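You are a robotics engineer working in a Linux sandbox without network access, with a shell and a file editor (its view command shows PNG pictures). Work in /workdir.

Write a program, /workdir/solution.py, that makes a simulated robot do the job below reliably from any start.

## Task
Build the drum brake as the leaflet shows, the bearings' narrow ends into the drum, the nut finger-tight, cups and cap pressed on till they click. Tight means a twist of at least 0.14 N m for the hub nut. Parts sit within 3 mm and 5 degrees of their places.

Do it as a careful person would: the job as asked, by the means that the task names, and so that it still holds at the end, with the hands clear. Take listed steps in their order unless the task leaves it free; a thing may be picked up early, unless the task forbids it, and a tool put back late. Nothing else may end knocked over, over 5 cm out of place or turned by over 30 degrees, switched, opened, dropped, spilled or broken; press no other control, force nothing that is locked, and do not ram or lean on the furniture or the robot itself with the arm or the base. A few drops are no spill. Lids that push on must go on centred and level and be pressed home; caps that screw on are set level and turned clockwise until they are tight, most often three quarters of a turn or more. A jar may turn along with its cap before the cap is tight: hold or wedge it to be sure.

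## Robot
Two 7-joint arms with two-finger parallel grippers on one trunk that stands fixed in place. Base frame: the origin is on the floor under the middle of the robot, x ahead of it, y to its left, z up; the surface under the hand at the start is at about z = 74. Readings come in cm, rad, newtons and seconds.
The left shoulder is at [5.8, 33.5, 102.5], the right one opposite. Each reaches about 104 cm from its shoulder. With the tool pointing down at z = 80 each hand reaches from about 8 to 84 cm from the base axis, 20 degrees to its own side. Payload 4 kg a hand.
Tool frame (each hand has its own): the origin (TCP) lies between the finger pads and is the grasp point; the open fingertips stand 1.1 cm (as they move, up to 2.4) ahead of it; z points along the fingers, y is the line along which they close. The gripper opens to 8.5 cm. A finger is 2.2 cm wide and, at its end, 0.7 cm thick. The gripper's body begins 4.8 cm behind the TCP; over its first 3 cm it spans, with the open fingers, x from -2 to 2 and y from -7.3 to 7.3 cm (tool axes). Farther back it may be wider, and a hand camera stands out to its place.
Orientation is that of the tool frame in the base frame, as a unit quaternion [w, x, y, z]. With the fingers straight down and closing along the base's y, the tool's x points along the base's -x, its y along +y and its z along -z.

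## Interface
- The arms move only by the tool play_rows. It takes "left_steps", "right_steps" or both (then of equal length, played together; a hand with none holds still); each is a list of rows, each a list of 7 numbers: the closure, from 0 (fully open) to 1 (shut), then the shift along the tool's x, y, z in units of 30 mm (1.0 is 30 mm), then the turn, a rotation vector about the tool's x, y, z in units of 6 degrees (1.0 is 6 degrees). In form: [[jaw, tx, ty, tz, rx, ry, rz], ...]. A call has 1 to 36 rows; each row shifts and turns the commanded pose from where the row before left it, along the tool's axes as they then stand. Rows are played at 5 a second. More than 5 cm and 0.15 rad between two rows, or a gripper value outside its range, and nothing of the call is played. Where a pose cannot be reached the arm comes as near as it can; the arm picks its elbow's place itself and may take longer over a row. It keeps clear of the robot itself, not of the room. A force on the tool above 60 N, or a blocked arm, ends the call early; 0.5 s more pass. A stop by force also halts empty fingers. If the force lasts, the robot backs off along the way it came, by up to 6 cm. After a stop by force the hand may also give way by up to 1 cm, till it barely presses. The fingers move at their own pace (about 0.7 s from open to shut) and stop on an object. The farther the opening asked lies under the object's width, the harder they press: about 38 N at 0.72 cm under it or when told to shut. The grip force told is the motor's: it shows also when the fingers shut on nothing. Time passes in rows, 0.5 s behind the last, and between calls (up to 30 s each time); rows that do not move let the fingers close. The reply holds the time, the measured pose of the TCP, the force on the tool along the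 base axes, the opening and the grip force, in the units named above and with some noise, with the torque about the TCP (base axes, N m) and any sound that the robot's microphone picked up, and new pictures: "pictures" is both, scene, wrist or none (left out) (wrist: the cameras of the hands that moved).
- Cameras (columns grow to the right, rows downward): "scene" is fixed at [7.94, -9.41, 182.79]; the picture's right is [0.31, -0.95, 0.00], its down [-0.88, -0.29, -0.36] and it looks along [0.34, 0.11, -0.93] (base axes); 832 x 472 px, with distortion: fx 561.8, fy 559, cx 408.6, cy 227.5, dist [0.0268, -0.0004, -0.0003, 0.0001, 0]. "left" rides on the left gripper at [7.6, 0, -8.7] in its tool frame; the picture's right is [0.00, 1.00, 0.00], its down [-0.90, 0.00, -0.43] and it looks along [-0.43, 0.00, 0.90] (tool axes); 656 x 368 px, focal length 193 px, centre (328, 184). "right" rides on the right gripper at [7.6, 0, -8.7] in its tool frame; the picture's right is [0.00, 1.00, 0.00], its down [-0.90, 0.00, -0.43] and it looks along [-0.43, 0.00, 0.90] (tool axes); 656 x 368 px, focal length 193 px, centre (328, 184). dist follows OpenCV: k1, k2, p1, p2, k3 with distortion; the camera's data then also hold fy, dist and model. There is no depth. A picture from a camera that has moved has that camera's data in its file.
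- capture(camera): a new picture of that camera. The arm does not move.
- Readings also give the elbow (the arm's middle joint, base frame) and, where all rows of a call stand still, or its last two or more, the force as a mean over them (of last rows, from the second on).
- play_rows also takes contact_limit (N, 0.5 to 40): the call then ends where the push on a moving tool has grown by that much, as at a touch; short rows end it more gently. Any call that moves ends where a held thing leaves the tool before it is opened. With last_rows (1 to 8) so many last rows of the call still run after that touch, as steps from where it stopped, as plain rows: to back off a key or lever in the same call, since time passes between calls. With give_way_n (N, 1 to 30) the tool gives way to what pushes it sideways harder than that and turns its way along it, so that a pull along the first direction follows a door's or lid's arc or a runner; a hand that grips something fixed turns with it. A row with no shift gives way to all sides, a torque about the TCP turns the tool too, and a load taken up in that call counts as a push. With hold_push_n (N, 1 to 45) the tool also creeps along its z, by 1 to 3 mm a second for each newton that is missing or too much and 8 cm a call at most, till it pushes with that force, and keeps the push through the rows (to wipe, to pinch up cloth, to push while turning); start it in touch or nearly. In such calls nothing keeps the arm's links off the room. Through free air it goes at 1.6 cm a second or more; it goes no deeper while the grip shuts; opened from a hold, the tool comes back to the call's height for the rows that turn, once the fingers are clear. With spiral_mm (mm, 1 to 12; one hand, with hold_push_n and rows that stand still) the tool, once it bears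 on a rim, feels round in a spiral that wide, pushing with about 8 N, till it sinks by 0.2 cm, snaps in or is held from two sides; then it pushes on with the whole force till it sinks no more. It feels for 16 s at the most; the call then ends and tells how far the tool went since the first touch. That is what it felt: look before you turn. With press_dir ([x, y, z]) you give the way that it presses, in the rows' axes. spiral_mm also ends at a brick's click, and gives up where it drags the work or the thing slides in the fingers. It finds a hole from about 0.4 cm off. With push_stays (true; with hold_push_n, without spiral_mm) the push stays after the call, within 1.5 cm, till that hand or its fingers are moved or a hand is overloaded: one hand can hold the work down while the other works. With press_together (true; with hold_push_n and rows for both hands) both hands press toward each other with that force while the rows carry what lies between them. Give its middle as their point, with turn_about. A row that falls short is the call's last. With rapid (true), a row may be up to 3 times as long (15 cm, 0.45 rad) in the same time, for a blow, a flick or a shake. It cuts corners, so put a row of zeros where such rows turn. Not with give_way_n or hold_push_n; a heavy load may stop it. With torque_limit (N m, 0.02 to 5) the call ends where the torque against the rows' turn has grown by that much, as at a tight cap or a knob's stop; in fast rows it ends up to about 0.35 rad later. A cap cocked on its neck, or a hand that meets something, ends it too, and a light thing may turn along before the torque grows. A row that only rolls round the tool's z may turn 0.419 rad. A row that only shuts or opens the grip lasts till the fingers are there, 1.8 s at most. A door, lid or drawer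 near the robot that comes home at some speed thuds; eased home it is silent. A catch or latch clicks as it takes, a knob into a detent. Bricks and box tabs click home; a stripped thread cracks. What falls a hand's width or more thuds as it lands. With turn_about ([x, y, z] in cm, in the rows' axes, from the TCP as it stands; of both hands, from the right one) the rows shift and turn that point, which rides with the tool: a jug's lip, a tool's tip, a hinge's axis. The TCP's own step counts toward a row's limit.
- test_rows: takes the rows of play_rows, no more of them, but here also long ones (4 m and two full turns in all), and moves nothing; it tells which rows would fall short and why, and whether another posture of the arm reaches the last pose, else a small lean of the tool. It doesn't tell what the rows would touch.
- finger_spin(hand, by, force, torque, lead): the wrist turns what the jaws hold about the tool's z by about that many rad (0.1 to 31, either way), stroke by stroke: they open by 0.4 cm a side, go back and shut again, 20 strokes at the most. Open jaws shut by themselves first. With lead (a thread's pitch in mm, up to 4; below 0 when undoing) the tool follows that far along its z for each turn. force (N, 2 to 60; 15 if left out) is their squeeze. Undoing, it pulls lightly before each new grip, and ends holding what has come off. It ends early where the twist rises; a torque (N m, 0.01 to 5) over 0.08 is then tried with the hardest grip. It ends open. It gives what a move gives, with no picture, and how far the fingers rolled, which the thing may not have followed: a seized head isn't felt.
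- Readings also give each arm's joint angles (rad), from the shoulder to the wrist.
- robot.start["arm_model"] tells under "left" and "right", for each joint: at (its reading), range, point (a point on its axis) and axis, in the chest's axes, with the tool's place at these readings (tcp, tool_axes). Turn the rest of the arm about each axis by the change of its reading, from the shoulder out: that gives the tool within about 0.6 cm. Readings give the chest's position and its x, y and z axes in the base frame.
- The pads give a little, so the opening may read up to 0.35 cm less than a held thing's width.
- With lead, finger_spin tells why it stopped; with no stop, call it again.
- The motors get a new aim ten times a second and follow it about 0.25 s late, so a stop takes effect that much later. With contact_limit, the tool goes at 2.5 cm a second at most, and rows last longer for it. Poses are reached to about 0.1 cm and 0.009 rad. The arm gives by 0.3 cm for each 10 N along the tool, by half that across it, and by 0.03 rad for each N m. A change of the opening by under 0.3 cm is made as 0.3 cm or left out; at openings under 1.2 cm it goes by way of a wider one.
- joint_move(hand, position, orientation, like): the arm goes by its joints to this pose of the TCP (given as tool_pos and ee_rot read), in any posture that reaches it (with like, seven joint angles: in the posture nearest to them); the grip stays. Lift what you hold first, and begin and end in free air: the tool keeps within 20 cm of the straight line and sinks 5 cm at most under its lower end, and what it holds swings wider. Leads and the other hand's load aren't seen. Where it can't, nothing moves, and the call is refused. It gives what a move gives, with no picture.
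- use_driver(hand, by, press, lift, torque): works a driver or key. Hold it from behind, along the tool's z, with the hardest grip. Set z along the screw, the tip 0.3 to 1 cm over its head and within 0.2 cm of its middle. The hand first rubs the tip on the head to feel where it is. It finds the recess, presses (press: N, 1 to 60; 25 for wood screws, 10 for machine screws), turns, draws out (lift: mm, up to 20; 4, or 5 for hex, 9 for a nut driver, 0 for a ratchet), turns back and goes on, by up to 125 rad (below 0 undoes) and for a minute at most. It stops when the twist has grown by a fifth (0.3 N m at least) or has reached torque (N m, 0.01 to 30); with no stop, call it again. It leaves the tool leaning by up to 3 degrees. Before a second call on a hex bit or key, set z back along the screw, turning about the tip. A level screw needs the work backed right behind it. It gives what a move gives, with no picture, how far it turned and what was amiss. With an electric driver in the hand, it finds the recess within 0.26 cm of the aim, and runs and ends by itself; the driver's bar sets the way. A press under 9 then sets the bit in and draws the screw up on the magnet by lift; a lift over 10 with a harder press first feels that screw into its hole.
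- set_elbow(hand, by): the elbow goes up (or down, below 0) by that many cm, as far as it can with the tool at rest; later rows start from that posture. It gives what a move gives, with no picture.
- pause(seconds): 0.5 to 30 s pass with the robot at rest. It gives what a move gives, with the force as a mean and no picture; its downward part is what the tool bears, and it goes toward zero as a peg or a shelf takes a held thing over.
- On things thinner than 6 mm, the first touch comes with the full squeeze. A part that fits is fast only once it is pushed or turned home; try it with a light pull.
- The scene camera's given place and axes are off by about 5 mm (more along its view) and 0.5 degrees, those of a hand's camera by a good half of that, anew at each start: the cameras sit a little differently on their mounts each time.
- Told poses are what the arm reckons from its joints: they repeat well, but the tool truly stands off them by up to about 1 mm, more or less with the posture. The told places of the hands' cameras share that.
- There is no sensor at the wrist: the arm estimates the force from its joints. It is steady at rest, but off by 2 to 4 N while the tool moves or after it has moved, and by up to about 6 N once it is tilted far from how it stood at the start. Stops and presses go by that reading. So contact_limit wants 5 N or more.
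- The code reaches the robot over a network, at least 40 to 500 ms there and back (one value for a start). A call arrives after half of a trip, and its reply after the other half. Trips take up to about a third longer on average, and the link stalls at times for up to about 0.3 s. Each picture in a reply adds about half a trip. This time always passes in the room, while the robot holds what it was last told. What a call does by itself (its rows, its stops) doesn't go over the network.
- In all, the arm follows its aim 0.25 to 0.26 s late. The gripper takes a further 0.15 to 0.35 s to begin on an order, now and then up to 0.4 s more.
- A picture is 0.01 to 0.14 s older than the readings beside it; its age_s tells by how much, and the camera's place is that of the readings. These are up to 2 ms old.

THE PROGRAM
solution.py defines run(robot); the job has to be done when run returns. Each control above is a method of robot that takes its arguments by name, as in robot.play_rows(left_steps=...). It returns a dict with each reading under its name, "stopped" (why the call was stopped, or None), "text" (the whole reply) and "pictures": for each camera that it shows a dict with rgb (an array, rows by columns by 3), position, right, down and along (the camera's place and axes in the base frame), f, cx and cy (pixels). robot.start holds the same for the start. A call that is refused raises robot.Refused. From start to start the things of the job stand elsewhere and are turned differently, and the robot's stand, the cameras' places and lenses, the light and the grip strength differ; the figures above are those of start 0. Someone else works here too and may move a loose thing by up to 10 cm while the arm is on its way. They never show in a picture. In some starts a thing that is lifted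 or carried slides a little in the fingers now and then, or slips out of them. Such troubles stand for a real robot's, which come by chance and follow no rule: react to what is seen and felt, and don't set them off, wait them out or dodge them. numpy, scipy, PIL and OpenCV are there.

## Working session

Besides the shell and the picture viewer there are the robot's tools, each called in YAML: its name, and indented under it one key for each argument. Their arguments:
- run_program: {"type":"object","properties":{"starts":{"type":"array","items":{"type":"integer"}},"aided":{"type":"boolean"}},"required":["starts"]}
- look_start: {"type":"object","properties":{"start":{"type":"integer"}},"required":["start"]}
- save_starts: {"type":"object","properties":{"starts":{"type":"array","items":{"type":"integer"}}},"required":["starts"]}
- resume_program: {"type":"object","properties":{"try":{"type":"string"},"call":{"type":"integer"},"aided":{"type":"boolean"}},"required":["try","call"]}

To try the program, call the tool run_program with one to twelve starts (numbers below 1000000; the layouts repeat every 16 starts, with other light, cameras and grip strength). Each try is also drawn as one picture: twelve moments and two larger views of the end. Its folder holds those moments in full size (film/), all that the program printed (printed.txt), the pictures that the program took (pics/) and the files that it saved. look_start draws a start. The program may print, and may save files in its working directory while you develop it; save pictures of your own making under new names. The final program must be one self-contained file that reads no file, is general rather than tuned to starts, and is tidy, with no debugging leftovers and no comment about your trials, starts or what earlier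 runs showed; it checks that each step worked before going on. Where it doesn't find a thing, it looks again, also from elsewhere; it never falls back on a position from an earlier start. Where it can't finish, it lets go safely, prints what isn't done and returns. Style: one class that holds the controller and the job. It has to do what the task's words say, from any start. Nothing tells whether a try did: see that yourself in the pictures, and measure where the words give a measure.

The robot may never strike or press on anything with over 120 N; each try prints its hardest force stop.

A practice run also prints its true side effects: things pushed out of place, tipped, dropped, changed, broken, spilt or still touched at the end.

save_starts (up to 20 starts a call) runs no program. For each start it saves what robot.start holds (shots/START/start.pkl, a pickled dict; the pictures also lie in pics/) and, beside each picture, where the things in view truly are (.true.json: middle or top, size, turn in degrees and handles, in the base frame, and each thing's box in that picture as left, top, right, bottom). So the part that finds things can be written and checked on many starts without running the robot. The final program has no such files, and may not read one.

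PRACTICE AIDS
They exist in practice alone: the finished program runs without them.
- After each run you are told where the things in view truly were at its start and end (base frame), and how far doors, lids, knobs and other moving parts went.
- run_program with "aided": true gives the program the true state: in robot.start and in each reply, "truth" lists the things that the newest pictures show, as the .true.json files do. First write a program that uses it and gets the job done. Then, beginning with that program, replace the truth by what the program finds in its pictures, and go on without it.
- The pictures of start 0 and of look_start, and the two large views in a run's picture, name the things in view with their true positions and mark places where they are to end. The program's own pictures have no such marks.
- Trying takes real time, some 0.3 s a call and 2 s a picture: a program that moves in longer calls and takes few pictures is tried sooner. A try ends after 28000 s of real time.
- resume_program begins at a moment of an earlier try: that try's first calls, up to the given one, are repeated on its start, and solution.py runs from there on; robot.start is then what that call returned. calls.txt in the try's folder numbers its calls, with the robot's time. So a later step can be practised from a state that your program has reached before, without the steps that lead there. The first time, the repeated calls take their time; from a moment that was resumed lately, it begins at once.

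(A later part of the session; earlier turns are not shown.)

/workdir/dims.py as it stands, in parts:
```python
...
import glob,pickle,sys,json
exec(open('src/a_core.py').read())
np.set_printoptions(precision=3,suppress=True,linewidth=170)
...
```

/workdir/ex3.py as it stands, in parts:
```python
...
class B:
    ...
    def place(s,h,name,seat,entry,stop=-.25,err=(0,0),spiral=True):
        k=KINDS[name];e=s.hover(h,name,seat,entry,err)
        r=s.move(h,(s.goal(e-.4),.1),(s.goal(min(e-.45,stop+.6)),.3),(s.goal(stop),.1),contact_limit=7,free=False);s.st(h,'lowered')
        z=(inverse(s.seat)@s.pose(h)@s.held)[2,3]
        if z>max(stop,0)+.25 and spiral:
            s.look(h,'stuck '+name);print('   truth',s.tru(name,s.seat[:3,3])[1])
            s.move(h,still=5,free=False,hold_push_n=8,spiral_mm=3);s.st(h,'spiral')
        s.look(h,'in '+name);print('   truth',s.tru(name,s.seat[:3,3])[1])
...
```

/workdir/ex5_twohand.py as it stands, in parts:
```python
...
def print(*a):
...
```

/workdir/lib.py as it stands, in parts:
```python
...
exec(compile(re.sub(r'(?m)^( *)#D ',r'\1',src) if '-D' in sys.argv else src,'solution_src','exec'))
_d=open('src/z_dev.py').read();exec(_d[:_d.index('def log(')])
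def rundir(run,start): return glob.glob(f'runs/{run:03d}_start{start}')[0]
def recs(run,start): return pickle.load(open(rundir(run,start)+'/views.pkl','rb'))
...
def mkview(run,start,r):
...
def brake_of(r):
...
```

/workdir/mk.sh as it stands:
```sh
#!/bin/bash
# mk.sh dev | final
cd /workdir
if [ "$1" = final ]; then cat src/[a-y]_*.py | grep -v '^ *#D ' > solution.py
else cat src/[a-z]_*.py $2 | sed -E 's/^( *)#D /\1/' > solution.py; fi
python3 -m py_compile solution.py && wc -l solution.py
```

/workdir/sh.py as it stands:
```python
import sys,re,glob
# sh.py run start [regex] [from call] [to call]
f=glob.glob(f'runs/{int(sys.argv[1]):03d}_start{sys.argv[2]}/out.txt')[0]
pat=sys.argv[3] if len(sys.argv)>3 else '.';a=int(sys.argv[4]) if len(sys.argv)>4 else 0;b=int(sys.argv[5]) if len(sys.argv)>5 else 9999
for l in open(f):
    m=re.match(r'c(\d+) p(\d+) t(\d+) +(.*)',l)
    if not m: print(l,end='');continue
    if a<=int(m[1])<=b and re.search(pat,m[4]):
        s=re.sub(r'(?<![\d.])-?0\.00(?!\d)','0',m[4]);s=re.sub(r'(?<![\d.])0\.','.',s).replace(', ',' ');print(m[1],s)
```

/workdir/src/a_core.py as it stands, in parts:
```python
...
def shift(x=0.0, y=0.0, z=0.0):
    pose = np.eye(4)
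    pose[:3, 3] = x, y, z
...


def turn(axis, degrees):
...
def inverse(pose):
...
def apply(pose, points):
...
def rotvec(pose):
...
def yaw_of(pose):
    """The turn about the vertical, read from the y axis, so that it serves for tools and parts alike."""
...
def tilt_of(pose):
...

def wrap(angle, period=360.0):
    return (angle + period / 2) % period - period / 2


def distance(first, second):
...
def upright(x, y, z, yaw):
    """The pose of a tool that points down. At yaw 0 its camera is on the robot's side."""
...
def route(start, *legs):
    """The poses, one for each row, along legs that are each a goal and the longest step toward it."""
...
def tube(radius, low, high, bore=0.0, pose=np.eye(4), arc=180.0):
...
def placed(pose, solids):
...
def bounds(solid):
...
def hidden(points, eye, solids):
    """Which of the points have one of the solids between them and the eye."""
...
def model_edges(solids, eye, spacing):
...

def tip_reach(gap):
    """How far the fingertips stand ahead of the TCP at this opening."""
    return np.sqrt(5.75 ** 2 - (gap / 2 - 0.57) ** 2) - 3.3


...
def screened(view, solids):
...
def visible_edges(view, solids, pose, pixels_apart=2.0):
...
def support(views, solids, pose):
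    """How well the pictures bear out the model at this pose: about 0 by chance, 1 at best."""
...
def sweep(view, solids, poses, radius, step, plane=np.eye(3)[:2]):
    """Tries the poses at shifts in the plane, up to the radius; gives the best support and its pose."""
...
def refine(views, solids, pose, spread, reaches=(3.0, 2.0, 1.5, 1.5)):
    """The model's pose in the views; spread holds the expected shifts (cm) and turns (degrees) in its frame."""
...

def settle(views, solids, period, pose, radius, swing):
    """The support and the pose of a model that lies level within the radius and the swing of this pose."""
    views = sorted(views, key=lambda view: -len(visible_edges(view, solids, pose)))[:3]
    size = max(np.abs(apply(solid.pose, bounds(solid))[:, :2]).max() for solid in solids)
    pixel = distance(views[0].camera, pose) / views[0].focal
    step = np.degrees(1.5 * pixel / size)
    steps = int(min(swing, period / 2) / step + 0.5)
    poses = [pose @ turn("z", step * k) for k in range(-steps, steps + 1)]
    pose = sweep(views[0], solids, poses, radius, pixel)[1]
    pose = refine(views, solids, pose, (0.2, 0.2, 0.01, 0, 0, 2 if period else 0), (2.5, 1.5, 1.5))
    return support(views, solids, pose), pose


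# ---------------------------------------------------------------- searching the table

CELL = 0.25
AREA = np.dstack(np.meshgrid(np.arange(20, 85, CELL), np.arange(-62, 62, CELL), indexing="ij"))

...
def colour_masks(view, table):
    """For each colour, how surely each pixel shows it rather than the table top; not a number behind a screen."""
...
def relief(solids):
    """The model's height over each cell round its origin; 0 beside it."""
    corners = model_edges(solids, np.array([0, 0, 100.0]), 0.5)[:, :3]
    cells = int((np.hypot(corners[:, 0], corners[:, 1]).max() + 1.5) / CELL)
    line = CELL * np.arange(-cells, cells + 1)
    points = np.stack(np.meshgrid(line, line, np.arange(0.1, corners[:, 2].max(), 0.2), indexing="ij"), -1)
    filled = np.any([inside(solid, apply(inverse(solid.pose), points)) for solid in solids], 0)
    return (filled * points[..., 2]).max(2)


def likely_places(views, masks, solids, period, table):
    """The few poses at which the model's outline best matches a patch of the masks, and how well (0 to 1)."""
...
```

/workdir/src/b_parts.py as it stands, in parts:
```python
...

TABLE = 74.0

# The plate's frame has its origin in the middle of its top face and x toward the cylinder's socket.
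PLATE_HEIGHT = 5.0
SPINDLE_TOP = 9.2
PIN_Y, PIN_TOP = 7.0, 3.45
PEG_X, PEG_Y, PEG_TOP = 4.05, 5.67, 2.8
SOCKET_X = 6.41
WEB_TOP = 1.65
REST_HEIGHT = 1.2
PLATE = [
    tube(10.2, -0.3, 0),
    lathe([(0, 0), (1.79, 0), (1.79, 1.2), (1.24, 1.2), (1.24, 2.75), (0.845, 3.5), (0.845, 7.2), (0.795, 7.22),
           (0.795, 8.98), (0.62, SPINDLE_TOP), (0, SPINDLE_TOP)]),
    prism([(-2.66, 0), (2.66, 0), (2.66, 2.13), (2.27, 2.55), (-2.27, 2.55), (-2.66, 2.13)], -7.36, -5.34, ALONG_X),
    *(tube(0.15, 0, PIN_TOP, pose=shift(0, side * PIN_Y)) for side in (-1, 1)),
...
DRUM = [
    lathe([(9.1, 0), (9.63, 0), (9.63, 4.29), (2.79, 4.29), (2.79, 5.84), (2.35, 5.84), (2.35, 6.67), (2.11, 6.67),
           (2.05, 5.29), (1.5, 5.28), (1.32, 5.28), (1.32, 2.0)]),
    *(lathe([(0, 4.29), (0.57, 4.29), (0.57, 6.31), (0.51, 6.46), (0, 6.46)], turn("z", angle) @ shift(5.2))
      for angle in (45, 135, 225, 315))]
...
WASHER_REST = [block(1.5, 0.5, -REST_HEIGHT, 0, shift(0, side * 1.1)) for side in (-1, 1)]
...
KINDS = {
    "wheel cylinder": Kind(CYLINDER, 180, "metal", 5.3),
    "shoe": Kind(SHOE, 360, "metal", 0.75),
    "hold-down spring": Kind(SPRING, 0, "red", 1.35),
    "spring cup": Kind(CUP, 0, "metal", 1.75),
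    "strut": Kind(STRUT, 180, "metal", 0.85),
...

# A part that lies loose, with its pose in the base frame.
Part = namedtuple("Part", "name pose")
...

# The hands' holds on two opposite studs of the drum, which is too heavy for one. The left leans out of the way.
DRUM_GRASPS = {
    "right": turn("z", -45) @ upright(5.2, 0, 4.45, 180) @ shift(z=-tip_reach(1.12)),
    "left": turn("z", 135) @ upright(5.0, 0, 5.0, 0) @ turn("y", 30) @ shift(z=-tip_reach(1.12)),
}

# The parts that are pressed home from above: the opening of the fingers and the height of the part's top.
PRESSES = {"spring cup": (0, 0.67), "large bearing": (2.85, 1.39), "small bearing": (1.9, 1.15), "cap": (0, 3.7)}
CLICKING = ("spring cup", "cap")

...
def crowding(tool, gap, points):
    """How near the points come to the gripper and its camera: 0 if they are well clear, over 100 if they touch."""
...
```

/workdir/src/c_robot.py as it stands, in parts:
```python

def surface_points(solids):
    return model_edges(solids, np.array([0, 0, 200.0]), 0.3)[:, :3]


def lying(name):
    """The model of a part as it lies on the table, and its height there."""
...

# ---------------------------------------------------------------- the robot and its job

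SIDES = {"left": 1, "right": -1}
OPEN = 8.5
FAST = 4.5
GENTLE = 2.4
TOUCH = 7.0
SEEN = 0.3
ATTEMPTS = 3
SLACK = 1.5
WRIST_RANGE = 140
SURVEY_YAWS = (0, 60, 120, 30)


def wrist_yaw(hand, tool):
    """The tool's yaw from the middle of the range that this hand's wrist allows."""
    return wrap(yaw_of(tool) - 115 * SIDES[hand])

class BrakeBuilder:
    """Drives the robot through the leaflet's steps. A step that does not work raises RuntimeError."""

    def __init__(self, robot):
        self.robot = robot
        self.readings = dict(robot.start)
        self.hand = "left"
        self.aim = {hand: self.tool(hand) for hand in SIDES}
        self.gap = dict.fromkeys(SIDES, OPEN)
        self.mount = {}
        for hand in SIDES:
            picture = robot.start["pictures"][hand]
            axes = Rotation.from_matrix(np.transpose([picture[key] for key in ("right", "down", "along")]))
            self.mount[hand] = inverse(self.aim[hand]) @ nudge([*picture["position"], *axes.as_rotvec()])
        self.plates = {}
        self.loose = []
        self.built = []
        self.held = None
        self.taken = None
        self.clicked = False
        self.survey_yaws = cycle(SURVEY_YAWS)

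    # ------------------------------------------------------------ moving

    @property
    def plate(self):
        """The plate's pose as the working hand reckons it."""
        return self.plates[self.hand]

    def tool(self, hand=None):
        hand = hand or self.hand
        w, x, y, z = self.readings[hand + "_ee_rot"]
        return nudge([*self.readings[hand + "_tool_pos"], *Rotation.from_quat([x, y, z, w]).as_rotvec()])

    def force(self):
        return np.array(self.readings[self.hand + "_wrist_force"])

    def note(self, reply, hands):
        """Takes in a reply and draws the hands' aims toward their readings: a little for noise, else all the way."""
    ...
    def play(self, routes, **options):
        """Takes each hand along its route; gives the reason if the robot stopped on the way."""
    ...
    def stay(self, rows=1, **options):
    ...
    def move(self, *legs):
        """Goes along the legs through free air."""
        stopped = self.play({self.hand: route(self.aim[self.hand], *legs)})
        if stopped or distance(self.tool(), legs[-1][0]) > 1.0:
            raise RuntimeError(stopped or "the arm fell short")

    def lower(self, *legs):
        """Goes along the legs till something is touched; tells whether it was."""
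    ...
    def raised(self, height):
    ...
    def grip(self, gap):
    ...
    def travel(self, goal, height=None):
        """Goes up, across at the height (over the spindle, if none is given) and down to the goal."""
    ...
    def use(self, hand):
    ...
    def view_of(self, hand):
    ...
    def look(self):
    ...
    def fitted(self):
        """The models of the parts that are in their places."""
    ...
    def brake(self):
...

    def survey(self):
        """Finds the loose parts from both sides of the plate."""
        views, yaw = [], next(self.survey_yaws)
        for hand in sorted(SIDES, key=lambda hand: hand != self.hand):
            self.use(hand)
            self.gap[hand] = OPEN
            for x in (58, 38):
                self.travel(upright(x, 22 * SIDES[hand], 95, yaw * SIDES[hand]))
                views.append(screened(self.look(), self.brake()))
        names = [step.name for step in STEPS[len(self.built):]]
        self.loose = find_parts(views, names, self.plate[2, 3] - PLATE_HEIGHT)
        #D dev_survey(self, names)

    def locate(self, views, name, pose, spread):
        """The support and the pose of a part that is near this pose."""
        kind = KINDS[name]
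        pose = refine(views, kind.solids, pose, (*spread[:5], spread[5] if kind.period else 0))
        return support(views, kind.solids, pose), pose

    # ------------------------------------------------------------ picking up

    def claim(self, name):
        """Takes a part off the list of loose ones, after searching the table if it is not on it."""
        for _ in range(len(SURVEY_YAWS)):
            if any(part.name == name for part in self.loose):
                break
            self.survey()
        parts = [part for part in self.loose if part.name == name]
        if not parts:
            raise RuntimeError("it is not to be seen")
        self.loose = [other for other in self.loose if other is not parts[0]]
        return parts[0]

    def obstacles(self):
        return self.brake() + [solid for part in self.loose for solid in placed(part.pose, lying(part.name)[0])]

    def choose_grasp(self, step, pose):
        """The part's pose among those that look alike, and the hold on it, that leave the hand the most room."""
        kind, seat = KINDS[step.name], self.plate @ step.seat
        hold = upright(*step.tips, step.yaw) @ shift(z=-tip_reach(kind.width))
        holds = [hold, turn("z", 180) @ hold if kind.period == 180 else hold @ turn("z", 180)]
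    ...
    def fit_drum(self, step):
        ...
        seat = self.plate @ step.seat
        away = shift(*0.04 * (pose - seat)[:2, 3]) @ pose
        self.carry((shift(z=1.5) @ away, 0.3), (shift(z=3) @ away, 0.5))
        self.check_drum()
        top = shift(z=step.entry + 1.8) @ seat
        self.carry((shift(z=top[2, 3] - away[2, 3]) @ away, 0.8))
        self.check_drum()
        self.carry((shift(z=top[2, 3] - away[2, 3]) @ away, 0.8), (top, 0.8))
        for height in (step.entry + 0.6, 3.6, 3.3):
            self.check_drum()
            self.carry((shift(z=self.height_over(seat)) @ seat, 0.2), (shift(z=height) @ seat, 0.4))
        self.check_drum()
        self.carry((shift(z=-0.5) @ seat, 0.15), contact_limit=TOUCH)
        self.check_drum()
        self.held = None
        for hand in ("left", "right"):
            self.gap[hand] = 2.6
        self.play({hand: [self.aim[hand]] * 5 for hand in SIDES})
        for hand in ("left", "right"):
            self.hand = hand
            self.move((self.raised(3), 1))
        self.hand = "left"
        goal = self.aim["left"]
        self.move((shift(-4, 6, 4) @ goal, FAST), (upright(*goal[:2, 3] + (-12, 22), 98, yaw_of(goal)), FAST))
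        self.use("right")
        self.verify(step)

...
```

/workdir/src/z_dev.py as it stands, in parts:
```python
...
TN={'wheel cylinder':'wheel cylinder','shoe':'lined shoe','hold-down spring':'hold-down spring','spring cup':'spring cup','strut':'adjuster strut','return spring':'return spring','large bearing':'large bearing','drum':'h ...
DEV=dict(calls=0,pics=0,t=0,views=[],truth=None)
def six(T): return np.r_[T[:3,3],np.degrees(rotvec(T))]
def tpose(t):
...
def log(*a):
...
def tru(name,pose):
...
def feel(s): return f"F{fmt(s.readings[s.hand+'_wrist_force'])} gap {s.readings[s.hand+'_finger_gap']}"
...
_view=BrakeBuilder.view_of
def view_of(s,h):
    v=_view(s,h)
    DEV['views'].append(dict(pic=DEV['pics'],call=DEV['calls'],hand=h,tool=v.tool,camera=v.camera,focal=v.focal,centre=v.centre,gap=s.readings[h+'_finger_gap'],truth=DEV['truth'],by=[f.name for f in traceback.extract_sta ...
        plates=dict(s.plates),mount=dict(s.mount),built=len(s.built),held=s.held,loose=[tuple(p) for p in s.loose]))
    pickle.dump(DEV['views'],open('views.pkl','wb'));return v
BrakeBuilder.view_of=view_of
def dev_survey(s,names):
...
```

```bash
cd /workdir && cp -r src src_v1 && python3 - <<'E'
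import re
a=open('src/a_core.py').read()
i=a.index('def settle(');j=a.index('# ---------------------------------------------------------------- searching the table')
a=a[:i]+a[j:]
a=a.replace('''def wrap(angle''','''def angle_between(first, second):
    return np.degrees(np.linalg.norm(rotvec(inverse(first) @ second)))


def wrap(angle''')
a=a.replace('''def tip_reach(gap):''','''def surface_points(solids):
    return model_edges(solids, np.array([0, 0, 200.0]), 0.3)[:, :3]


def tip_reach(gap):''')
a=a.replace("corners = model_edges(solids, np.array([0, 0, 100.0]), 0.5)[:, :3]","corners = surface_points(solids)")
a=a.replace("np.arange(20, 85, CELL)","np.arange(24, 79, CELL)")
open('src/a_core.py','w').write(a)

b=open('src/b_parts.py').read()
i=b.index('# A part that lies loose');j=b.index("# The hands' holds on two")
b=b[:i]+'''# A part that lies loose: its pose in the base frame and, unless it is on the bare table, the model of what it lies on.
Part = namedtuple("Part", "name pose rest")

# seat: the part's place on the plate. entry: how far over its seat it first meets what guides it there.
# drop: the least and the greatest height over its seat at which it is let go.
# tips and yaw: where the fingertips hold it, in the seat's frame.
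Step = namedtuple("Step", "name seat entry drop tips yaw")
STEPS = [
    Step("wheel cylinder", shift(SOCKET_X), 0.5, (-0.15, 0.28), (0, 0, 0.9), 180),
    *(Step("shoe", turn("z", yaw) @ shift(0, PIN_Y), 2.1, (-0.15, 1.4), (0, 1.5, 1.85), 0) for yaw in (0, 180)),
    *(Step("hold-down spring", shift(0, side * PIN_Y, WEB_TOP), 1.8, (-0.05, 0.6), (0, -0.5 * side, 0.2), 90)
      for side in (1, -1)),
    *(Step("spring cup", shift(0, side * PIN_Y, 2.85), 0.6, (0, 0.33), (0, 0, 0.12), 90) for side in (1, -1)),
    Step("strut", shift(PEG_X, 0, 1.72), 0.95, (-0.15, 0.4), (0, 3.3, 0.15), 90),
    Step("return spring", shift(-PEG_X, 0, 1.72), 0.95, (0.15, 0.5), (0, 3.6, 0.15), 90),
    Step("large bearing", shift(z=1.2), 8.0, (0.85, 3.0), (0, 0, 0), 0),
    Step("drum", shift(z=0.3), 8.9, (-0.5, 0.3), None, None),
    Step("small bearing", shift(z=5.6), 3.6, (0.85, 3.35), (0, 0, 0.5), 0),
    Step("washer", shift(z=6.9), 2.3, (0.25, 1.0), (0, 0, -0.15), 0),
    Step("nut", shift(z=7.25), 1.95, (0.7, 1.25), (0, 0, 0.3), 0),
    Step("cap", shift(z=6.15), 3.05, (-0.15, 0.5), (0, 0, 1.6), 90),
]

'''+b[j:]
b=b.replace("tube(10.2, -0.3, 0)","tube(PLATE_RADIUS, -0.3, 0)").replace("PLATE_HEIGHT = 5.0","PLATE_RADIUS, PLATE_HEIGHT = 10.2, 5.0")
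b+='''

def fitting_holds(step, hand, seat, lowest):
    """The tool's poses, in the part's frame, with which this hand can bring the part to its seat."""
    kind = KINDS[step.name]
    hold = upright(*step.tips[:2], max(step.tips[2], lowest), step.yaw) @ shift(z=-tip_reach(kind.width))
    holds = [hold, turn("z", 180) @ hold if kind.period == 180 else hold @ turn("z", 180)]
    holds = [hold for hold in holds if abs(wrist_yaw(hand, seat @ hold)) < WRIST_RANGE]
    return holds[:2 if kind.period == 360 else 1]


def makeshift_holds(step):
    """Holds near the pads' edge or with a leaning tool, which serve to fetch a part out of a tight place."""
    kind = KINDS[step.name]
    x, y = step.tips[:2] if kind.period else (0, 0)
    ways = [shift(-0.7), shift(0.7), *(shift(-0.25) @ turn("y", lean) @ shift(0.9) for lean in (35, 55))]
    return [upright(x, y, max(step.tips[2], 0.05), step.yaw + yaw) @ way @ shift(z=-tip_reach(kind.width))
            for way in ways for yaw in ((0, 180) if y else (0,))]


def wrist_yaw(hand, tool):
    """The tool's yaw from the middle of the range that this hand's wrist allows."""
    return wrap(yaw_of(tool) - 115 * SIDES[hand])


def settle(views, part, radius):
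    """How well the views show the part lying level within the radius of its supposed place, and the part there."""
    kind, pose = KINDS[part.name], part.pose
    solids, period = kind.solids + part.rest, 180 if part.rest else kind.period
    views = sorted(views, key=lambda view: -len(visible_edges(view, solids, pose)))[:3]
    size = max(np.abs(apply(solid.pose, bounds(solid))[:, :2]).max() for solid in solids)
    pixel = distance(views[0].camera, pose) / views[0].focal
    step = np.degrees(1.5 * pixel / size)
    steps = int((10 if kind.period > 90 else period / 2) / step + 0.5)
    pose = sweep(views[0], solids, [pose @ turn("z", step * k) for k in range(-steps, steps + 1)], radius, pixel)[1]
    pose = refine(views, solids, pose, (0.2, 0.2, 0.01, 0, 0, 2 if period else 0), (2.5, 1.5, 1.5))
    return support(views, kind.solids, pose), part._replace(pose=pose)


def overlap(first, second):
    """Whether two parts would be in each other's place."""
    for part, other in ((first, second), (second, first)):
        points = apply(part.pose, surface_points(KINDS[part.name].solids))
        if np.linalg.norm(points[:, :2] - other.pose[:2, 3], axis=1).min() < 0.5:
            return True
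    return distance(first.pose, second.pose) < 1.2


def find_parts(views, names, table, doubted):
    """The parts of these names that the views show on the table. Finds at the doubted poses count for less."""
    masks = [colour_masks(view, table) for view in views]
    candidates = []
    for name in dict.fromkeys(names):
        kind = KINDS[name]
        colour = [mask[kind.colour] for mask in masks]
        for rest, height in [([], 0), (WASHER_REST, REST_HEIGHT)][:2 if name == "washer" else 1]:
            for match, pose in likely_places(views, colour, kind.solids, kind.period, table + height):
                score, part = settle(views, Part(name, pose, rest), 0.8)
                doubts = sum(distance(part.pose, other) < 1 for other in doubted)
                #D log("    cand", name, match, score, part.pose[:3, 3]) if DEV.get("cand") else 0
                if score > SEEN + 0.08:
                    candidates.append((match * score ** 2 / 2 ** doubts, part))
    spots = []
    for merit, part in sorted(candidates, key=lambda candidate: -candidate[0]):
        readings = next((readings for best, readings in spots if overlap(best, part)), None)
        if readings:
            readings.setdefault(part.name, (merit, part))
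        else:
            spots.append((part, {part.name: (merit, part)}))
    merits = np.array([[readings.get(name, [0])[0] for _, readings in spots] for name in names])
    return [spots[k][1][names[n]][1] for n, k in zip(*linear_sum_assignment(-merits)) if merits[n, k]]
'''
b=b.replace('''TABLE = 74.0
''','''TABLE = 74.0
SIDES = {"left": 1, "right": -1}
WRIST_RANGE = 140
''')
open('src/b_parts.py','w').write(b)

c=open('src/c_robot.py').read()
c='\n\n'+c[c.index('# ---------------------------------------------------------------- the robot and its job'):]
i=c.index('SIDES = ');j=c.index('class BrakeBuilder')
c=c[:i]+'''OPEN = 8.5
SLACK = 1.5  # how much wider than a part the fingers open for it
FAST, GENTLE = 4.5, 2.4  # the length of a row with empty and with full hands
TOUCH = 7.0
SEEN = 0.3  # the least support for a model that is really there
ATTEMPTS, REPEATS = 8, 3  # for a whole step and for a single move in it
SURVEYS = (((58, 22, 0), (38, 22, 0)), ((62, 30, 60), (38, 14, 60)), ((58, 18, 120), (40, 34, 30)))  # x, y and yaw

# hold: the tool's pose in the frame of the part, which lies at the pose. direct: whether it can be fitted like that.
Grasp = namedtuple("Grasp", "hand pose hold direct")


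'''+c[j:]
c=c.replace('''        self.taken = None
        self.clicked = False
        self.survey_yaws = cycle(SURVEY_YAWS)
''','''        self.taken = None
        self.balked = []
        self.clicked = False
        self.surveys = cycle(SURVEYS)
''')
c=c.replace('''        stopped = self.play({self.hand: route(self.aim[self.hand], *legs)})
        if stopped or distance(self.tool(), legs[-1][0]) > 1.0:
            raise RuntimeError(stopped or "the arm fell short")
''','''        goal = legs[-1][0]
        stopped = self.play({self.hand: route(self.aim[self.hand], *legs)})
        if not stopped and 0.5 < distance(self.tool(), goal) < 2:
            stopped = self.play({self.hand: route(self.aim[self.hand], (goal, 0.5))})
        if stopped or distance(self.tool(), goal) > 1 or angle_between(self.tool(), goal) > 8:
            raise RuntimeError(stopped or "the arm fell short")
''')
i=c.index('    def survey(self):')
c=c[:i]+'''    def survey(self):
        """Finds the loose parts from both sides of the plate, from other places each time."""
        views, stations = [], next(self.surveys)
        for hand in sorted(SIDES, key=lambda hand: hand != self.hand):
            self.use(hand)
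            self.gap[hand] = OPEN
            for x, y, yaw in stations:
                self.travel(upright(x, y * SIDES[hand], 95, yaw * SIDES[hand]))
                views.append(screened(self.look(), self.brake()))
        names = [step.name for step in STEPS[len(self.built):]]
        self.loose = find_parts(views, names, self.table, [grasp.pose for grasp in self.balked])
        #D dev_survey(self, names)

    def locate(self, views, name, pose, spread):
        """The support and the pose of a part that is near this pose."""
        kind = KINDS[name]
        pose = refine(views, kind.solids, pose, (*spread[:5], spread[5] if kind.period else 0))
        return support(views, kind.solids, pose), pose

    # ------------------------------------------------------------ picking up

    def claim(self, name):
        """Takes a part off the list of loose ones, after searching the table if it is not on it."""
        for _ in SURVEYS:
            if all(part.name != name for part in self.loose):
                self.survey()
        for index, part in enumerate(self.loose):
            if part.name == name:
                return self.loose.pop(index)
        raise LookupError(f"the {name} is not to be seen")

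    def obstacles(self):
        parts = [placed(part.pose, KINDS[part.name].solids + part.rest) for part in self.loose]
        return sum(parts, self.brake())

    def choose_grasp(self, step, part, hands):
        """The grasp that leaves the hand the most room and its camera a sight of the part."""
        kind, obstacles = KINDS[step.name], self.obstacles()
        points = surface_points(obstacles)
        poses = [part.pose @ turn("z", yaw) for yaw in ((90, 270) if part.rest else range(0, 360, kind.period or 10))]

        def cost(grasp):
            hand, tool = grasp.hand, grasp.pose @ grasp.hold
            across = -SIDES[hand] * (tool[1, 3] + 4)
            if across > 24 or abs(wrist_yaw(hand, tool)) > WRIST_RANGE or tool[0, 2] < -0.2:
                return np.inf
            blind = hidden(apply(part.pose, [(0, 0, 0.5)]), (tool @ self.mount[hand])[:3, 3], obstacles)[0]
            balks = sum(other.hand == hand and distance(other.pose, part.pose) < 1
                        and angle_between(other.pose @ other.hold, tool) < 18 for other in self.balked)
            swing = abs(wrist_yaw(hand, tool) - wrist_yaw(hand, self.aim[hand]))
            return (crowding(tool, kind.width + SLACK, points) + 6 * blind + 8 * balks + 11 * (not grasp.direct)
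                    + 8 * (1 + tool[2, 2]) + max(across, 0) / 8 + swing / 100)

        grasp = min((Grasp(hand, pose, hold, True) for hand in hands for pose in poses
                     for hold in fitting_holds(step, hand, self.plate @ step.seat, -1 if part.rest else 0)), key=cost)
        if cost(grasp) > 11:
            grasp = min(grasp, *(Grasp(hand, pose, hold, False) for hold in makeshift_holds(step)
                                 for hand in hands for pose in poses), key=cost)
        #D log("  grasp" if grasp.direct else "NOTE makeshift", grasp.hand, cost(grasp), "yaw", yaw_of(grasp.pose @ grasp.hold), "lean", 180 - tilt_of(grasp.hold))
        if cost(grasp) > 100:
            raise RuntimeError("no hand can get at it")
        return grasp

    def inspect(self, part, radius):
        """The part as a look at its place shows it. Where little of that is in sight, it is taken to be there."""
        view = screened(self.look(), self.obstacles())
        score, found = settle([view], part, radius)
        #D log("  inspect", radius, score, len(visible_edges(view, KINDS[part.name].solids, part.pose)), "moved", six(inverse(part.pose) @ found.pose)[[0, 1, 5]], tru(part.name, found.pose), six(found.pose)[[0, 1, 5]])
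        if score > SEEN + 0.1 * radius:
            return found
        if len(visible_edges(view, KINDS[part.name].solids, part.pose)) < 30:
            return part
        raise RuntimeError("it is no longer where it was")

    def pick(self, step, part):
        """Goes to the part, looks at it again on the way down and grips it."""
        width = KINDS[step.name].width
        grasp = self.choose_grasp(step, part, SIDES)
        try:
            self.use(grasp.hand)
            self.gap[self.hand] = width + SLACK
            for _ in range(REPEATS):
                self.travel(grasp.pose @ grasp.hold @ shift(z=-4))
                part = self.inspect(part, 1.0)
                grasp = self.choose_grasp(step, part, [self.hand])
                tool = grasp.pose @ grasp.hold
                if angle_between(tool, self.tool()) < 15:
                    break
            self.move((tool @ shift(z=-3.5), 2))
            if self.lower((tool @ shift(z=-0.6), 0.5), (tool, 0.3)) and distance(self.tool(), tool) > 0.15:
                raise RuntimeError("the fingers met something on their way down")
            part = self.inspect(part._replace(pose=grasp.pose), 0.0)
            if abs(self.grip(width - 1) - width) > 0.3:
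                self.grip(width + SLACK)
                raise RuntimeError("the grip missed it")
        except RuntimeError:
            self.balked.append(grasp)
            raise
        #D log("  gripped", feel(self))
        self.held, self.taken = inverse(self.tool()) @ part.pose, part
        self.lift()
        if not grasp.direct:
            raise RuntimeError("it has to be laid down in the open for a proper hold")

    def lift(self):
        """Raises the held part a little, clear of the plate's rim, and makes sure that it has come along."""
        kind = KINDS[self.taken.name]
        points = apply(self.taken.pose, surface_points(kind.solids)) - self.plate[:3, 3]
        nearest = min(points[:, :2], key=np.linalg.norm)
        radius = np.linalg.norm(nearest)
        away = nearest / radius * max(0, PLATE_RADIUS + 0.8 - radius) * (points[:, 2].max() < 0)
        self.move((self.raised(0.6), 0.3), (shift(*away) @ self.raised(1.0), 0.5))
        if self.readings[self.hand + "_finger_gap"] < kind.width - 0.3:
            raise RuntimeError("it slid to the fingertips")
        self.check_hold()

    def check_hold(self):
        """Makes sure that the part has not slid in the fingers, and measures how it sits there; gives the view."""
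        name, view = self.taken.name, self.look()
        views, expected = [screened(view, self.brake())], view.tool @ self.held
        score, pose = self.locate(views, name, expected, (0.1, 0.1, 0.04, 1, 1, 1))
        other = sweep(views[0], KINDS[name].solids, [expected], 1.3, 0.05, view.tool[:3, [0, 2]].T)[1]
        other_score, other = self.locate(views, name, other, (0.2, 0.2, 0.2, 1, 2, 2))
        #D log("  hold", score, other_score - score, six(inverse(expected) @ pose), tru(name, pose), six(inverse(expected) @ other), "at", pose[:3, 3], feel(self))
        if other_score > max(score + 0.1, SEEN):
            score, pose = other_score, other
        if score > SEEN:
            self.held = inverse(view.tool) @ pose
        if score < SEEN or distance(pose, expected) > 0.25 or angle_between(pose, expected) > 6:
            raise RuntimeError("it has slid in the fingers")
        return screened(view, placed(pose, KINDS[name].solids))

    def free_spot(self, part):
        """The pose on the table, near the part's, at which it has room for a hand all round it."""
        obstacles = self.obstacles()
        tree = cKDTree(surface_points(obstacles)[:, :2])
        level = shift(z=self.table) @ turn("z", yaw_of(part.pose))
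        outline = apply(level, surface_points(KINDS[part.name].solids))[::5, :2]
        spots = np.array([(x, y * SIDES[self.hand], 0) for x in range(34, 66) for y in range(-6, 42)], float)
        spots = spots[~hidden(apply(shift(z=self.table + 0.1), spots), self.plate[:3, 3] + (0, 0, 500), obstacles)]
        room = tree.query(spots[:, None, :2] + outline)[0].min(1)
        merit = np.minimum(room, 4) - 0.05 * np.linalg.norm(spots[:, :2] - part.pose[:2, 3], axis=1)
        return shift(*spots[merit.argmax()]) @ level

    def put_down(self):
        """Lays the held part back on its rest, or else on a free spot of the table."""
        part = self.taken if self.taken.rest else self.taken._replace(pose=self.free_spot(self.taken))
        self.travel(self.holding(part.pose, 2.5), self.plate[2, 3] + SPINDLE_TOP + 6)
        self.lower((self.holding(part.pose, -0.3), 0.2))
        #D log("  put down", six(part.pose)[:3], self.height_over(part.pose), feel(self))
        self.release()
        self.loose.insert(0, part)

    # ------------------------------------------------------------ putting in place

    def holding(self, pose, height=0.0):
        """The tool's pose that has the held part at this height over the pose."""
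        return shift(z=height) @ pose @ inverse(self.held)

    def height_over(self, seat):
        return (inverse(seat) @ self.tool() @ self.held)[2, 3]

    def release(self):
        self.held = None
        self.grip(KINDS[self.taken.name].width + 0.7)
        self.move((self.raised(1), 0.5), (self.raised(3.5), 1.5))

    def insert(self, step):
        """Brings the held part over its seat, lines it up by sight and lowers it by feel."""
        seat = self.plate @ step.seat
        over_spindle = self.holding(seat, SPINDLE_TOP + 1.2 - step.seat[2, 3])[2, 3]
        self.travel(self.holding(seat, step.entry + 1.2), over_spindle)
        view = screened(self.check_hold(), self.fitted())
        seat = refine([view], PLATE, self.plate, (0.06, 0.06, 0.04, 0, 0, 0.1)) @ step.seat
        self.move((self.holding(seat, step.entry + 0.4), 1))
        lowest, highest = step.drop
        self.clicked = False
        self.lower((self.holding(seat, step.entry - 0.4), 0.1),
                   (self.holding(seat, min(step.entry - 0.45, lowest + 0.5)), 0.3), (self.holding(seat, lowest), 0.1))
        #D log("  lowered", six(inverse(seat) @ self.tool() @ self.held), feel(self))
        if self.height_over(seat) > highest:
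            self.stay(5, hold_push_n=8, spiral_mm=3)
            #D log("  spiral", six(inverse(seat) @ self.tool() @ self.held), feel(self))
            if self.height_over(seat) > highest:
                raise RuntimeError("it does not go onto its seat")

    def press(self, step):
        """Presses the part from above with the fingertips; tells whether it went home."""
        gap, top = PRESSES[step.name]
        home = shift(z=top + tip_reach(gap)) @ upright(*(self.plate @ step.seat)[:3, 3], yaw_of(self.tool()))
        clear = shift(z=min(step.entry, 3.6) + 0.8) @ home
        self.move((clear, 1.5))
        self.grip(gap)
        rest = self.force()
        self.lower((shift(z=-0.2) @ home, 0.2))
        for _ in range(25):
            force, height = self.force() - rest, self.tool()[2, 3] - home[2, 3]
            #D log("  press", six(inverse(self.plate @ step.seat) @ self.tool())[:2], height, force, self.readings[self.hand + "_finger_gap"])
            firm = force[2] > (FIRM if step.name in CLICKING else FIRM / 2)
            done = firm and -0.4 < height < 0.12 or step.name in CLICKING and self.clicked
            if done or force[2] > FIRM or height < -0.4:
                break
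            if self.play({self.hand: route(self.aim[self.hand], (shift(*0.03 * force[:2]) @ self.raised(-0.4), 0.3))}):
                break
        #D log("  pressed", height, force[2], self.clicked)
        if self.play({self.hand: route(self.aim[self.hand], (shift(z=3) @ clear, 0.5))}):
            self.move((shift(z=3) @ clear, 0.5))
        return done

    def tighten(self, step):
        """Runs the nut down its thread till the twist rises, and lets it go."""
        held, self.held = self.held, None
        for _ in range(ATTEMPTS):
            reply = self.robot.finger_spin(hand=self.hand, by=31, force=15, torque=NUT_TORQUE, lead=NUT_LEAD)
            self.note(reply, [self.hand])
            #D log("  spun", six(inverse(self.plate @ step.seat) @ self.tool() @ held)[:3], feel(self))
            if "twist" in reply["text"]:
                if (inverse(self.plate @ step.seat) @ self.tool() @ held)[2, 3] < 0.3:
                    return
                self.note(self.robot.finger_spin(hand=self.hand, by=-3, force=30, lead=-NUT_LEAD), [self.hand])
        raise RuntimeError("the nut does not come tight")

    def verify(self, step):
        """Makes sure by sight that the part is in its seat, from more sides if the first look leaves a doubt."""
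        seat, views = self.plate @ step.seat, []
        for yaw in (None, 45, 135):
            if yaw:
                self.gap[self.hand] = OPEN
                self.travel(upright(*seat[:2, 3], self.plate[2, 3] + SPINDLE_TOP + 4.5, yaw * SIDES[self.hand]))
            views.append(screened(self.look(), self.brake()))
            score, pose = self.locate(views[-2:], step.name, seat, (0.1, 0.1, 0.3, 2, 2, 3))
            #D log("  RESULT" if not yaw else "NOTE again", score, six(inverse(seat) @ pose), tru(step.name, seat))
            if score > SEEN + 0.1 and distance(pose, seat) < 0.3 and angle_between(pose, seat) < 5:
                return
        raise RuntimeError("it is not in its seat")

    def fit_part(self, step):
        self.pick(step, self.claim(step.name))
        self.insert(step)
        if step.name == "nut":
            self.tighten(step)
        self.release()
        if step.name in PRESSES and not any(self.press(step) for _ in range(REPEATS)):
            raise RuntimeError("it does not go home")
        self.verify(step)

    # ------------------------------------------------------------ the drum

    def grip_drum(self, part):
        """Brings both hands down on the drum's studs and shuts them."""
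        grasps = {}
        self.use("right")
        for hand in ("right", "left"):
            self.hand, self.gap[hand] = hand, KINDS["drum"].width + SLACK
            goal = shift(z=3) @ part.pose @ DRUM_GRASPS[hand]
            if hand == "left":
                self.travel(beside_drum(goal))
                self.move((shift(-4, 6, 12) @ goal, FAST), (shift(z=9) @ goal, FAST), (goal, FAST))
            else:
                self.travel(goal)
            part = self.inspect(part, 1.0)
            grasps[hand] = part.pose @ DRUM_GRASPS[hand]
        for self.hand in SIDES:
            self.move((shift(z=2.5) @ grasps[self.hand], 1))
            if self.lower((grasps[self.hand], 0.4)) and distance(self.tool(), grasps[self.hand]) > 0.15:
                raise RuntimeError("the fingers met something on their way down")
        for self.hand in SIDES:
            if abs(self.grip(0) - KINDS["drum"].width) > 0.3:
                raise RuntimeError("the grip missed it")
            #D log("  gripped", feel(self))
        self.taken = part._replace(pose=grasps["right"] @ inverse(DRUM_GRASPS["right"]))
        self.held = inverse(self.tool()) @ self.taken.pose

    def carry(self, *legs, **options):
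        """Takes the drum along the legs with both hands; tells whether it was stopped."""
        start = self.tool("right") @ self.held
        poses = [pose @ inverse(start) for pose in route(start, *legs)]
        return bool(self.play({hand: [pose @ self.aim[hand] for pose in poses] for hand in SIDES}, **options))

    def check_drum(self):
        """Measures with both cameras how the drum hangs in the hands; gives its pose."""
        self.play({hand: [self.aim[hand]] for hand in SIDES}, pictures="wrist")
        across = self.plates["right"] @ inverse(self.plates["left"])
        left, right = (self.view_of(hand) for hand in SIDES)
        left = left._replace(camera=across @ left.camera)
        views = [screened(left, right.screens), screened(right, left.screens)]
        expected = right.tool @ self.held
        pose = refine(views, DRUM, expected, (0.2, 0.2, 0.4, 3, 3, 1), (8, 5, 3, 2, 1.5, 1.5))
        #D log("  drum", [support([v], DRUM, pose) for v in views], six(inverse(expected) @ pose), tru("drum", pose), "at", six(inverse(self.plate) @ pose), [self.readings[h + "_wrist_force"] for h in SIDES])
        if support(views, DRUM, pose) < SEEN:
            raise RuntimeError("it has slid in the fingers")
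        self.held = inverse(right.tool) @ pose
        return pose

    def mount_drum(self, step):
        """Carries the drum over the spindle and lowers it there, lining it up by sight at each stage."""
        seat = self.plate @ step.seat
        away = shift(*0.04 * (self.taken.pose - seat)[:2, 3]) @ self.taken.pose
        over_seat = shift(z=step.entry + 1.8) @ seat
        over_table = shift(z=over_seat[2, 3] - away[2, 3]) @ away
        self.carry((shift(z=1.5) @ away, 0.3), (shift(z=3) @ away, 0.5))
        self.check_drum()
        self.carry((over_table, 0.8))
        self.check_drum()
        self.carry((over_table, 0.8), (over_seat, 0.8))
        self.check_drum()
        for attempt in range(REPEATS):
            for height in (0.6,) if attempt else (step.entry + 0.6, 3.6, 3.3):
                self.carry((shift(z=self.height_over(seat)) @ seat, 0.2), (shift(z=height) @ seat, 0.4))
                self.check_drum()
            self.carry((shift(z=self.height_over(seat)) @ seat, 0.2), (shift(z=step.drop[0]) @ seat, 0.15), contact_limit=TOUCH)
            if distance(self.check_drum(), seat) < step.drop[1]:
                return
            #D log("NOTE drum again")
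        raise RuntimeError("it does not go onto its seat")

    def return_drum(self):
        """Sets the drum down where it was taken from."""
        here, there = self.tool("right") @ self.held, self.taken.pose
        there = shift(*0.04 * (there - self.plate)[:2, 3]) @ there
        far = np.linalg.norm((here - there)[:2, 3]) > 2
        height = self.plate[2, 3] + SPINDLE_TOP + 2 if far else here[2, 3]
        self.carry(*((shift(z=height - pose[2, 3]) @ pose, 0.6) for pose in (here, there)))
        self.carry((shift(z=-0.5) @ there, 0.3), contact_limit=TOUCH)

    def leave_drum(self):
        """Opens both hands and takes the left one away."""
        self.held = None
        self.gap = dict.fromkeys(SIDES, KINDS["drum"].width + SLACK)
        self.play({hand: [self.aim[hand]] * 5 for hand in SIDES})
        for self.hand in ("right", "left"):
            self.move((self.raised(3), 1))
        self.move((shift(-4, 6, 4) @ self.aim["left"], FAST), (beside_drum(self.aim["left"]), FAST))
        self.use("right")

    def fit_drum(self, step):
        part = self.claim("drum")
        yaw = yaw_of(part.pose)
        try:
            self.grip_drum(part._replace(pose=part.pose @ turn("z", wrap(yaw + 20, 90) - 20 - yaw)))
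            self.mount_drum(step)
        except RuntimeError:
            if self.held is not None:
                self.return_drum()
            raise
        finally:
            self.leave_drum()
        self.verify(step)

    # ------------------------------------------------------------ the job

    def recover(self):
        """Lays down what the hand holds, or else forgets where the loose parts lay, and takes the hand up."""
        self.stay()
        if self.held is not None:
            self.put_down()
        else:
            self.loose = []
            self.move((self.aim[self.hand] @ shift(z=-4), 1.5))

    def attempt(self, action, *arguments):
        """Does the action, and after a setback begins it anew."""
        for left in reversed(range(ATTEMPTS)):
            #D log("STEP", arguments[0].name if arguments else "setup", ATTEMPTS - 1 - left)
            try:
                if left < ATTEMPTS - 1:
                    self.recover()
                return action(*arguments)
            except (RuntimeError, self.robot.Refused):
                #D log("SETBACK", sys.exc_info()[1])
                if not left:
                    raise

    def build(self):
        try:
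            self.attempt(self.set_up)
            for step in STEPS:
                self.balked = []
                self.attempt(self.fit_drum if step.name == "drum" else self.fit_part, step)
                self.built.append(step)
            print("The brake is built.")
        except (RuntimeError, LookupError, self.robot.Refused) as setback:
            print(f"Stopped: {setback}. Not fitted:", ", ".join(step.name for step in STEPS[len(self.built):]))
            self.attempt(self.recover)
        self.attempt(self.park)


def run(robot):
    BrakeBuilder(robot).build()
'''
c=c.replace('''    def tool(self, hand=None):''','''    @property
    def table(self):
        return self.plate[2, 3] - PLATE_HEIGHT

    def tool(self, hand=None):''')
c=c.replace("TOUCH = 7.0\n","TOUCH, FIRM = 7.0, 48.0\nNUT_TORQUE, NUT_LEAD = 0.3, 1.5  # N m and mm\n")
open('src/c_robot.py','w').write(c)
E
python3 sh.py 17 0 'drum|gripped' 300 400 | cut -c1-220; python3 sh.py 17 4 'drum' | tail -3| cut -c1-220; python3 sh.py 17 1 'RESULT' | grep -n '' | sed -n '11p;14p'
```

```text
321 STEP drum 0
332 gripped F[.40 -.70 .40] gap 1.12
334 gripped F[-.30 -1.50 2.40] gap 1.12
335 drum [.69 .74] [-.05 -.02 -.03 .02 -.15 .01] at [1.89 -24.24 -5.01 .02 -.15 3.47] [[.30 -.50 .80] [-.30 -1.50 2.40]] TRUE [55.9 -21.2] foot 74.0 yaw -87.0 tilt 0
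337 drum [.71 .72] [.04 -.01 -.02 -.17 -.24 -.49] at [2.03 -25.20 -1.99 -.20 -.24 3.13] [[.60 -1.70 -11.90] [-2.10 -1.40 -11.70]] TRUE [56.0 -22.1] foot 76.9 yaw -87.0 tilt 0
339 drum [.74 .73] [-.07 0 .01 .21 .64 .51] at [2.00 -25.14 10.99 .48 .70 3.64] [[.10 -.20 -13.40] [-.50 -1.00 -11.30]] TRUE [56.0 -22.2] foot 89.8 yaw -86.0 tilt 1
341 drum [.67 .68] [-.12 .09 -.29 1.32 1.25 .46] at [-.10 .11 10.73 1.08 1.38 .50] [[.30 -.30 -10.40] [.80 -.40 -12.40]] TRUE [54.0 3.1] foot 89.3 yaw -90.0 tilt 2
343 drum [.70 .65] [.05 -.05 -.13 -.82 -.49 -.39] at [.02 -.07 9.81 -.57 -.51 -.40] [[-1.00 -.70 -12.20] [1.00 -.10 -12.50]] TRUE [54.0 3.0] foot 88.7 yaw -91.0 tilt 1
345 drum [.66 .55] [-.01 -.04 0 .12 .01 .16] at [.05 -.04 3.95 -.02 -.06 -.09] [[.20 .90 -10.70] [1.20 -2.20 -11.60]] TRUE [54.1 3.0] foot 83.0 yaw -90.0 tilt 0
347 drum [.65 .59] [.01 .03 .01 .15 .15 .22] at [0 .05 3.58 -.02 .03 -.02] [[-1.20 .80 -12.10] [.70 -2.60 -12.50]] TRUE [54.0 3.1] foot 82.6 yaw -90.0 tilt 0
349 drum [.63 .59] [-.02 0 .04 .06 .05 -.04] at [.13 -.03 .23 .15 .04 .09] [[-.10 -.80 -8.10] [.60 -2.40 -10.30]] TRUE [54.2 3.0] foot 79.2 yaw -90.0 tilt 0
362 gripped F[.30 -.30 1.40] gap 3.87
300 drum [.61 .47] [-.06 .01 .11 .71 .94 .03] at [-.06 .04 3.95 .56 .87 .06] [[-2.70 1.20 -12.00] [-.30 -1.60 -13.80]] TRUE [54.1 2.9] foot 82.7 yaw -90.0 tilt 1
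302 drum [.61 .51] [-.03 0 .03 .22 .04 .22] at [0 .05 3.58 .22 .14 .13] [[-3.90 2.30 -11.20] [1.50 -2.60 -14.40]] TRUE [54.1 3.0] foot 82.5 yaw -90.0 tilt 0
304 drum [.57 .48] [.01 0 -.03 -.07 -.02 .03] at [.05 .01 .29 .15 .12 .16] [[-4.80 5.10 -9.10] [2.00 -1.40 -11.60]] TRUE [54.1 2.9] foot 79.2 yaw -90.0 tilt 0
11:325 RESULT .77 [.01 -.06 -.04 -.07 -.05 .03] TRUE [54.0 3.0] foot 79.3 yaw -90.0 tilt 0
14:425 RESULT .80 [-.01 -.01 .05 -.58 .63 -.12] TRUE [54.0 3.0] foot 86.3 yaw -90.0 tilt 0
```

```bash
cd /workdir && python3 - <<'E'
c=open('src/c_robot.py').read()
i=c.index('        for attempt in range(REPEATS):\n            for height in (0.6,)');j=c.index('    def return_drum')
c=c[:i]+'''        for height in (step.entry + 0.6, 3.6, 3.3):
            self.carry((shift(z=self.height_over(seat)) @ seat, 0.2), (shift(z=height) @ seat, 0.4))
            self.check_drum()
        lowest, highest = step.drop
        for repeat in range(REPEATS):
            if repeat:
                self.carry((shift(z=self.height_over(seat) + 0.5) @ seat, 0.15))
                self.check_drum()
            self.carry((shift(z=self.height_over(seat)) @ seat, 0.2), (shift(z=lowest) @ seat, 0.15),
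                       contact_limit=TOUCH)
            x, y, z = (inverse(seat) @ self.check_drum())[:3, 3]
            if z < highest and np.hypot(x, y) < 0.1 + 0.07 * repeat:
                return
            #D log("NOTE drum again", x, y, z)
        raise RuntimeError("it does not go onto its seat")

'''+c[j:]
c=c.replace("self.travel(beside_drum(goal))","self.travel(BESIDE_DRUM)").replace('(beside_drum(self.aim["left"]), FAST)','(BESIDE_DRUM, FAST)')
c=c.replace('''        for self.hand in SIDES:
            self.move((shift(z=2.5) @ grasps[self.hand], 1))
            if self.lower((grasps[self.hand], 0.4)) and distance(self.tool(), grasps[self.hand]) > 0.15:
                raise RuntimeError("the fingers met something on their way down")
        for self.hand in SIDES:
''','''        for hand in SIDES:
            self.hand = hand
            self.move((shift(z=2.5) @ grasps[hand], 1))
            if self.lower((grasps[hand], 0.4)) and distance(self.tool(), grasps[hand]) > 0.15:
                raise RuntimeError("the fingers met something on their way down")
        for hand in SIDES:
            self.hand = hand
''')
c=c.replace('''        for self.hand in ("right", "left"):
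''','''        for hand in ("right", "left"):
            self.hand = hand
''')
open('src/c_robot.py','w').write(c)
b=open('src/b_parts.py').read()
b=b.replace('''}

# The parts that are pressed''','''}
BESIDE_DRUM = upright(40, 8, 98, 135)  # where the left hand turns, clear of the right one

# The parts that are pressed''')
b=b.replace('WRIST_RANGE = 140\n','WRIST_RANGE = 140\nSEEN = 0.3  # the least support for a model that is really there\n')
open('src/b_parts.py','w').write(b)
c=c.replace('SEEN = 0.3  # the least support for a model that is really there\n','')
open('src/c_robot.py','w').write(c)
z=open('src/z_dev.py').read()
z=z.replace('''def run(robot):''','''    for t in DEV.get('all',{}).values():
        if t['tilt']>8 or (t['foot_top_z'][0]>74.3 and t['name']==TN[names[0]] and not(t['name']=='thrust washer' and t['foot_top_z'][0]==75.2) and names[0] not in [b.name for b in s.built]): log('NOTE odd',t['name'],t['centre'],t['tilt'])
def run(robot):''')
z=z.replace("    v=_view(s,h)\n","    v=_view(s,h)\n    if traceback.extract_stack()[-3].name!='survey': DEV['all']={}\n    DEV.setdefault('all',{}).update({(t['name'],round(t['centre'][0]),round(t['centre'][1])):t for t in DEV['truth'] or []})\n")
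open('src/z_dev.py','w').write(z)
E
./mk.sh dev && cat > t5.py <<'E'
from lib import *
# survey check on recorded first surveys
for run,n in [(17,k) for k in(0,4,5,7)]:
    R=[r for r in recs(run,n) if r['by'][-2]=='survey' or r['by'][-1]=='survey']
    for i in (0,len(R)-4):
        rs=R[i:i+4];V=[screened(mkview(run,n,r),brake_of(r)) for r in rs];names=[s.name for s in STEPS[rs[0]['built']:]]
        t0=time.time();P=find_parts(V,names,rs[-1]['plates'][rs[-1]['hand']][2,3]-5,[])
        T=[t for r in rs for t in r['truth']]
        err=[(p.name,round(min(distance(tpose(t),p.pose) for t in T if t['name']==TN[p.name]),2)) for p in P]
        print(n,i,len(P),len(names),[e for e in err if e[1]>.35],round(time.time()-t0,1))
    class Rb: pass
    rb=Rb();rb.start=pickle.load(open(f'shots/{n}/start.pkl','rb'));B=BrakeBuilder(rb);r=rs[-1]
    B.plates=r['plates'];B.mount=r['mount'];B.built=STEPS[:r['built']];B.loose=P
    st=STEPS[r['built']];p=B.claim(st.name);t0=time.time();g=B.choose_grasp(st,p,SIDES);t1=time.time();B.hand=g.hand
    log(st.name,p.pose[:3,3],g.hand,g.direct,yaw_of(g.pose@g.hold),180-tilt_of(g.hold),t1-t0,B.free_spot(p)[:3,3],time.time()-t1)
E
python3 t5.py
```

```text
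1287 solution.py
0 0 14 15 [] 10.1
0 16 13 13 [('shoe', np.float64(0.47))] 10.1
shoe [52.64 44.59 73.92] left True -8.96 0.00 0.02 [53.00 41.00 74.05] 0.26
4 0 15 15 [] 9.5
4 20 3 3 [] 2.8
washer [50.22 -15.41 73.99] right True 0.00 0.00 0.22 [50.00 -15.00 74.01] 0.05
5 0 15 15 [('washer', np.float64(28.32))] 8.8
5 12 11 11 [('washer', np.float64(28.33))] 9.0
hold-down spring [43.62 -2.20 74.06] right False -160.00 35.00 0.95 [41.00 -4.00 74.06] 0.04
7 0 15 15 [('washer', np.float64(12.34))] 8.9
7 12 9 9 [('washer', np.float64(12.3))] 7.3
spring cup [47.92 -7.39 73.94] left False 60.00 0.00 0.95 [41.00 -6.00 73.94] 0.05
```

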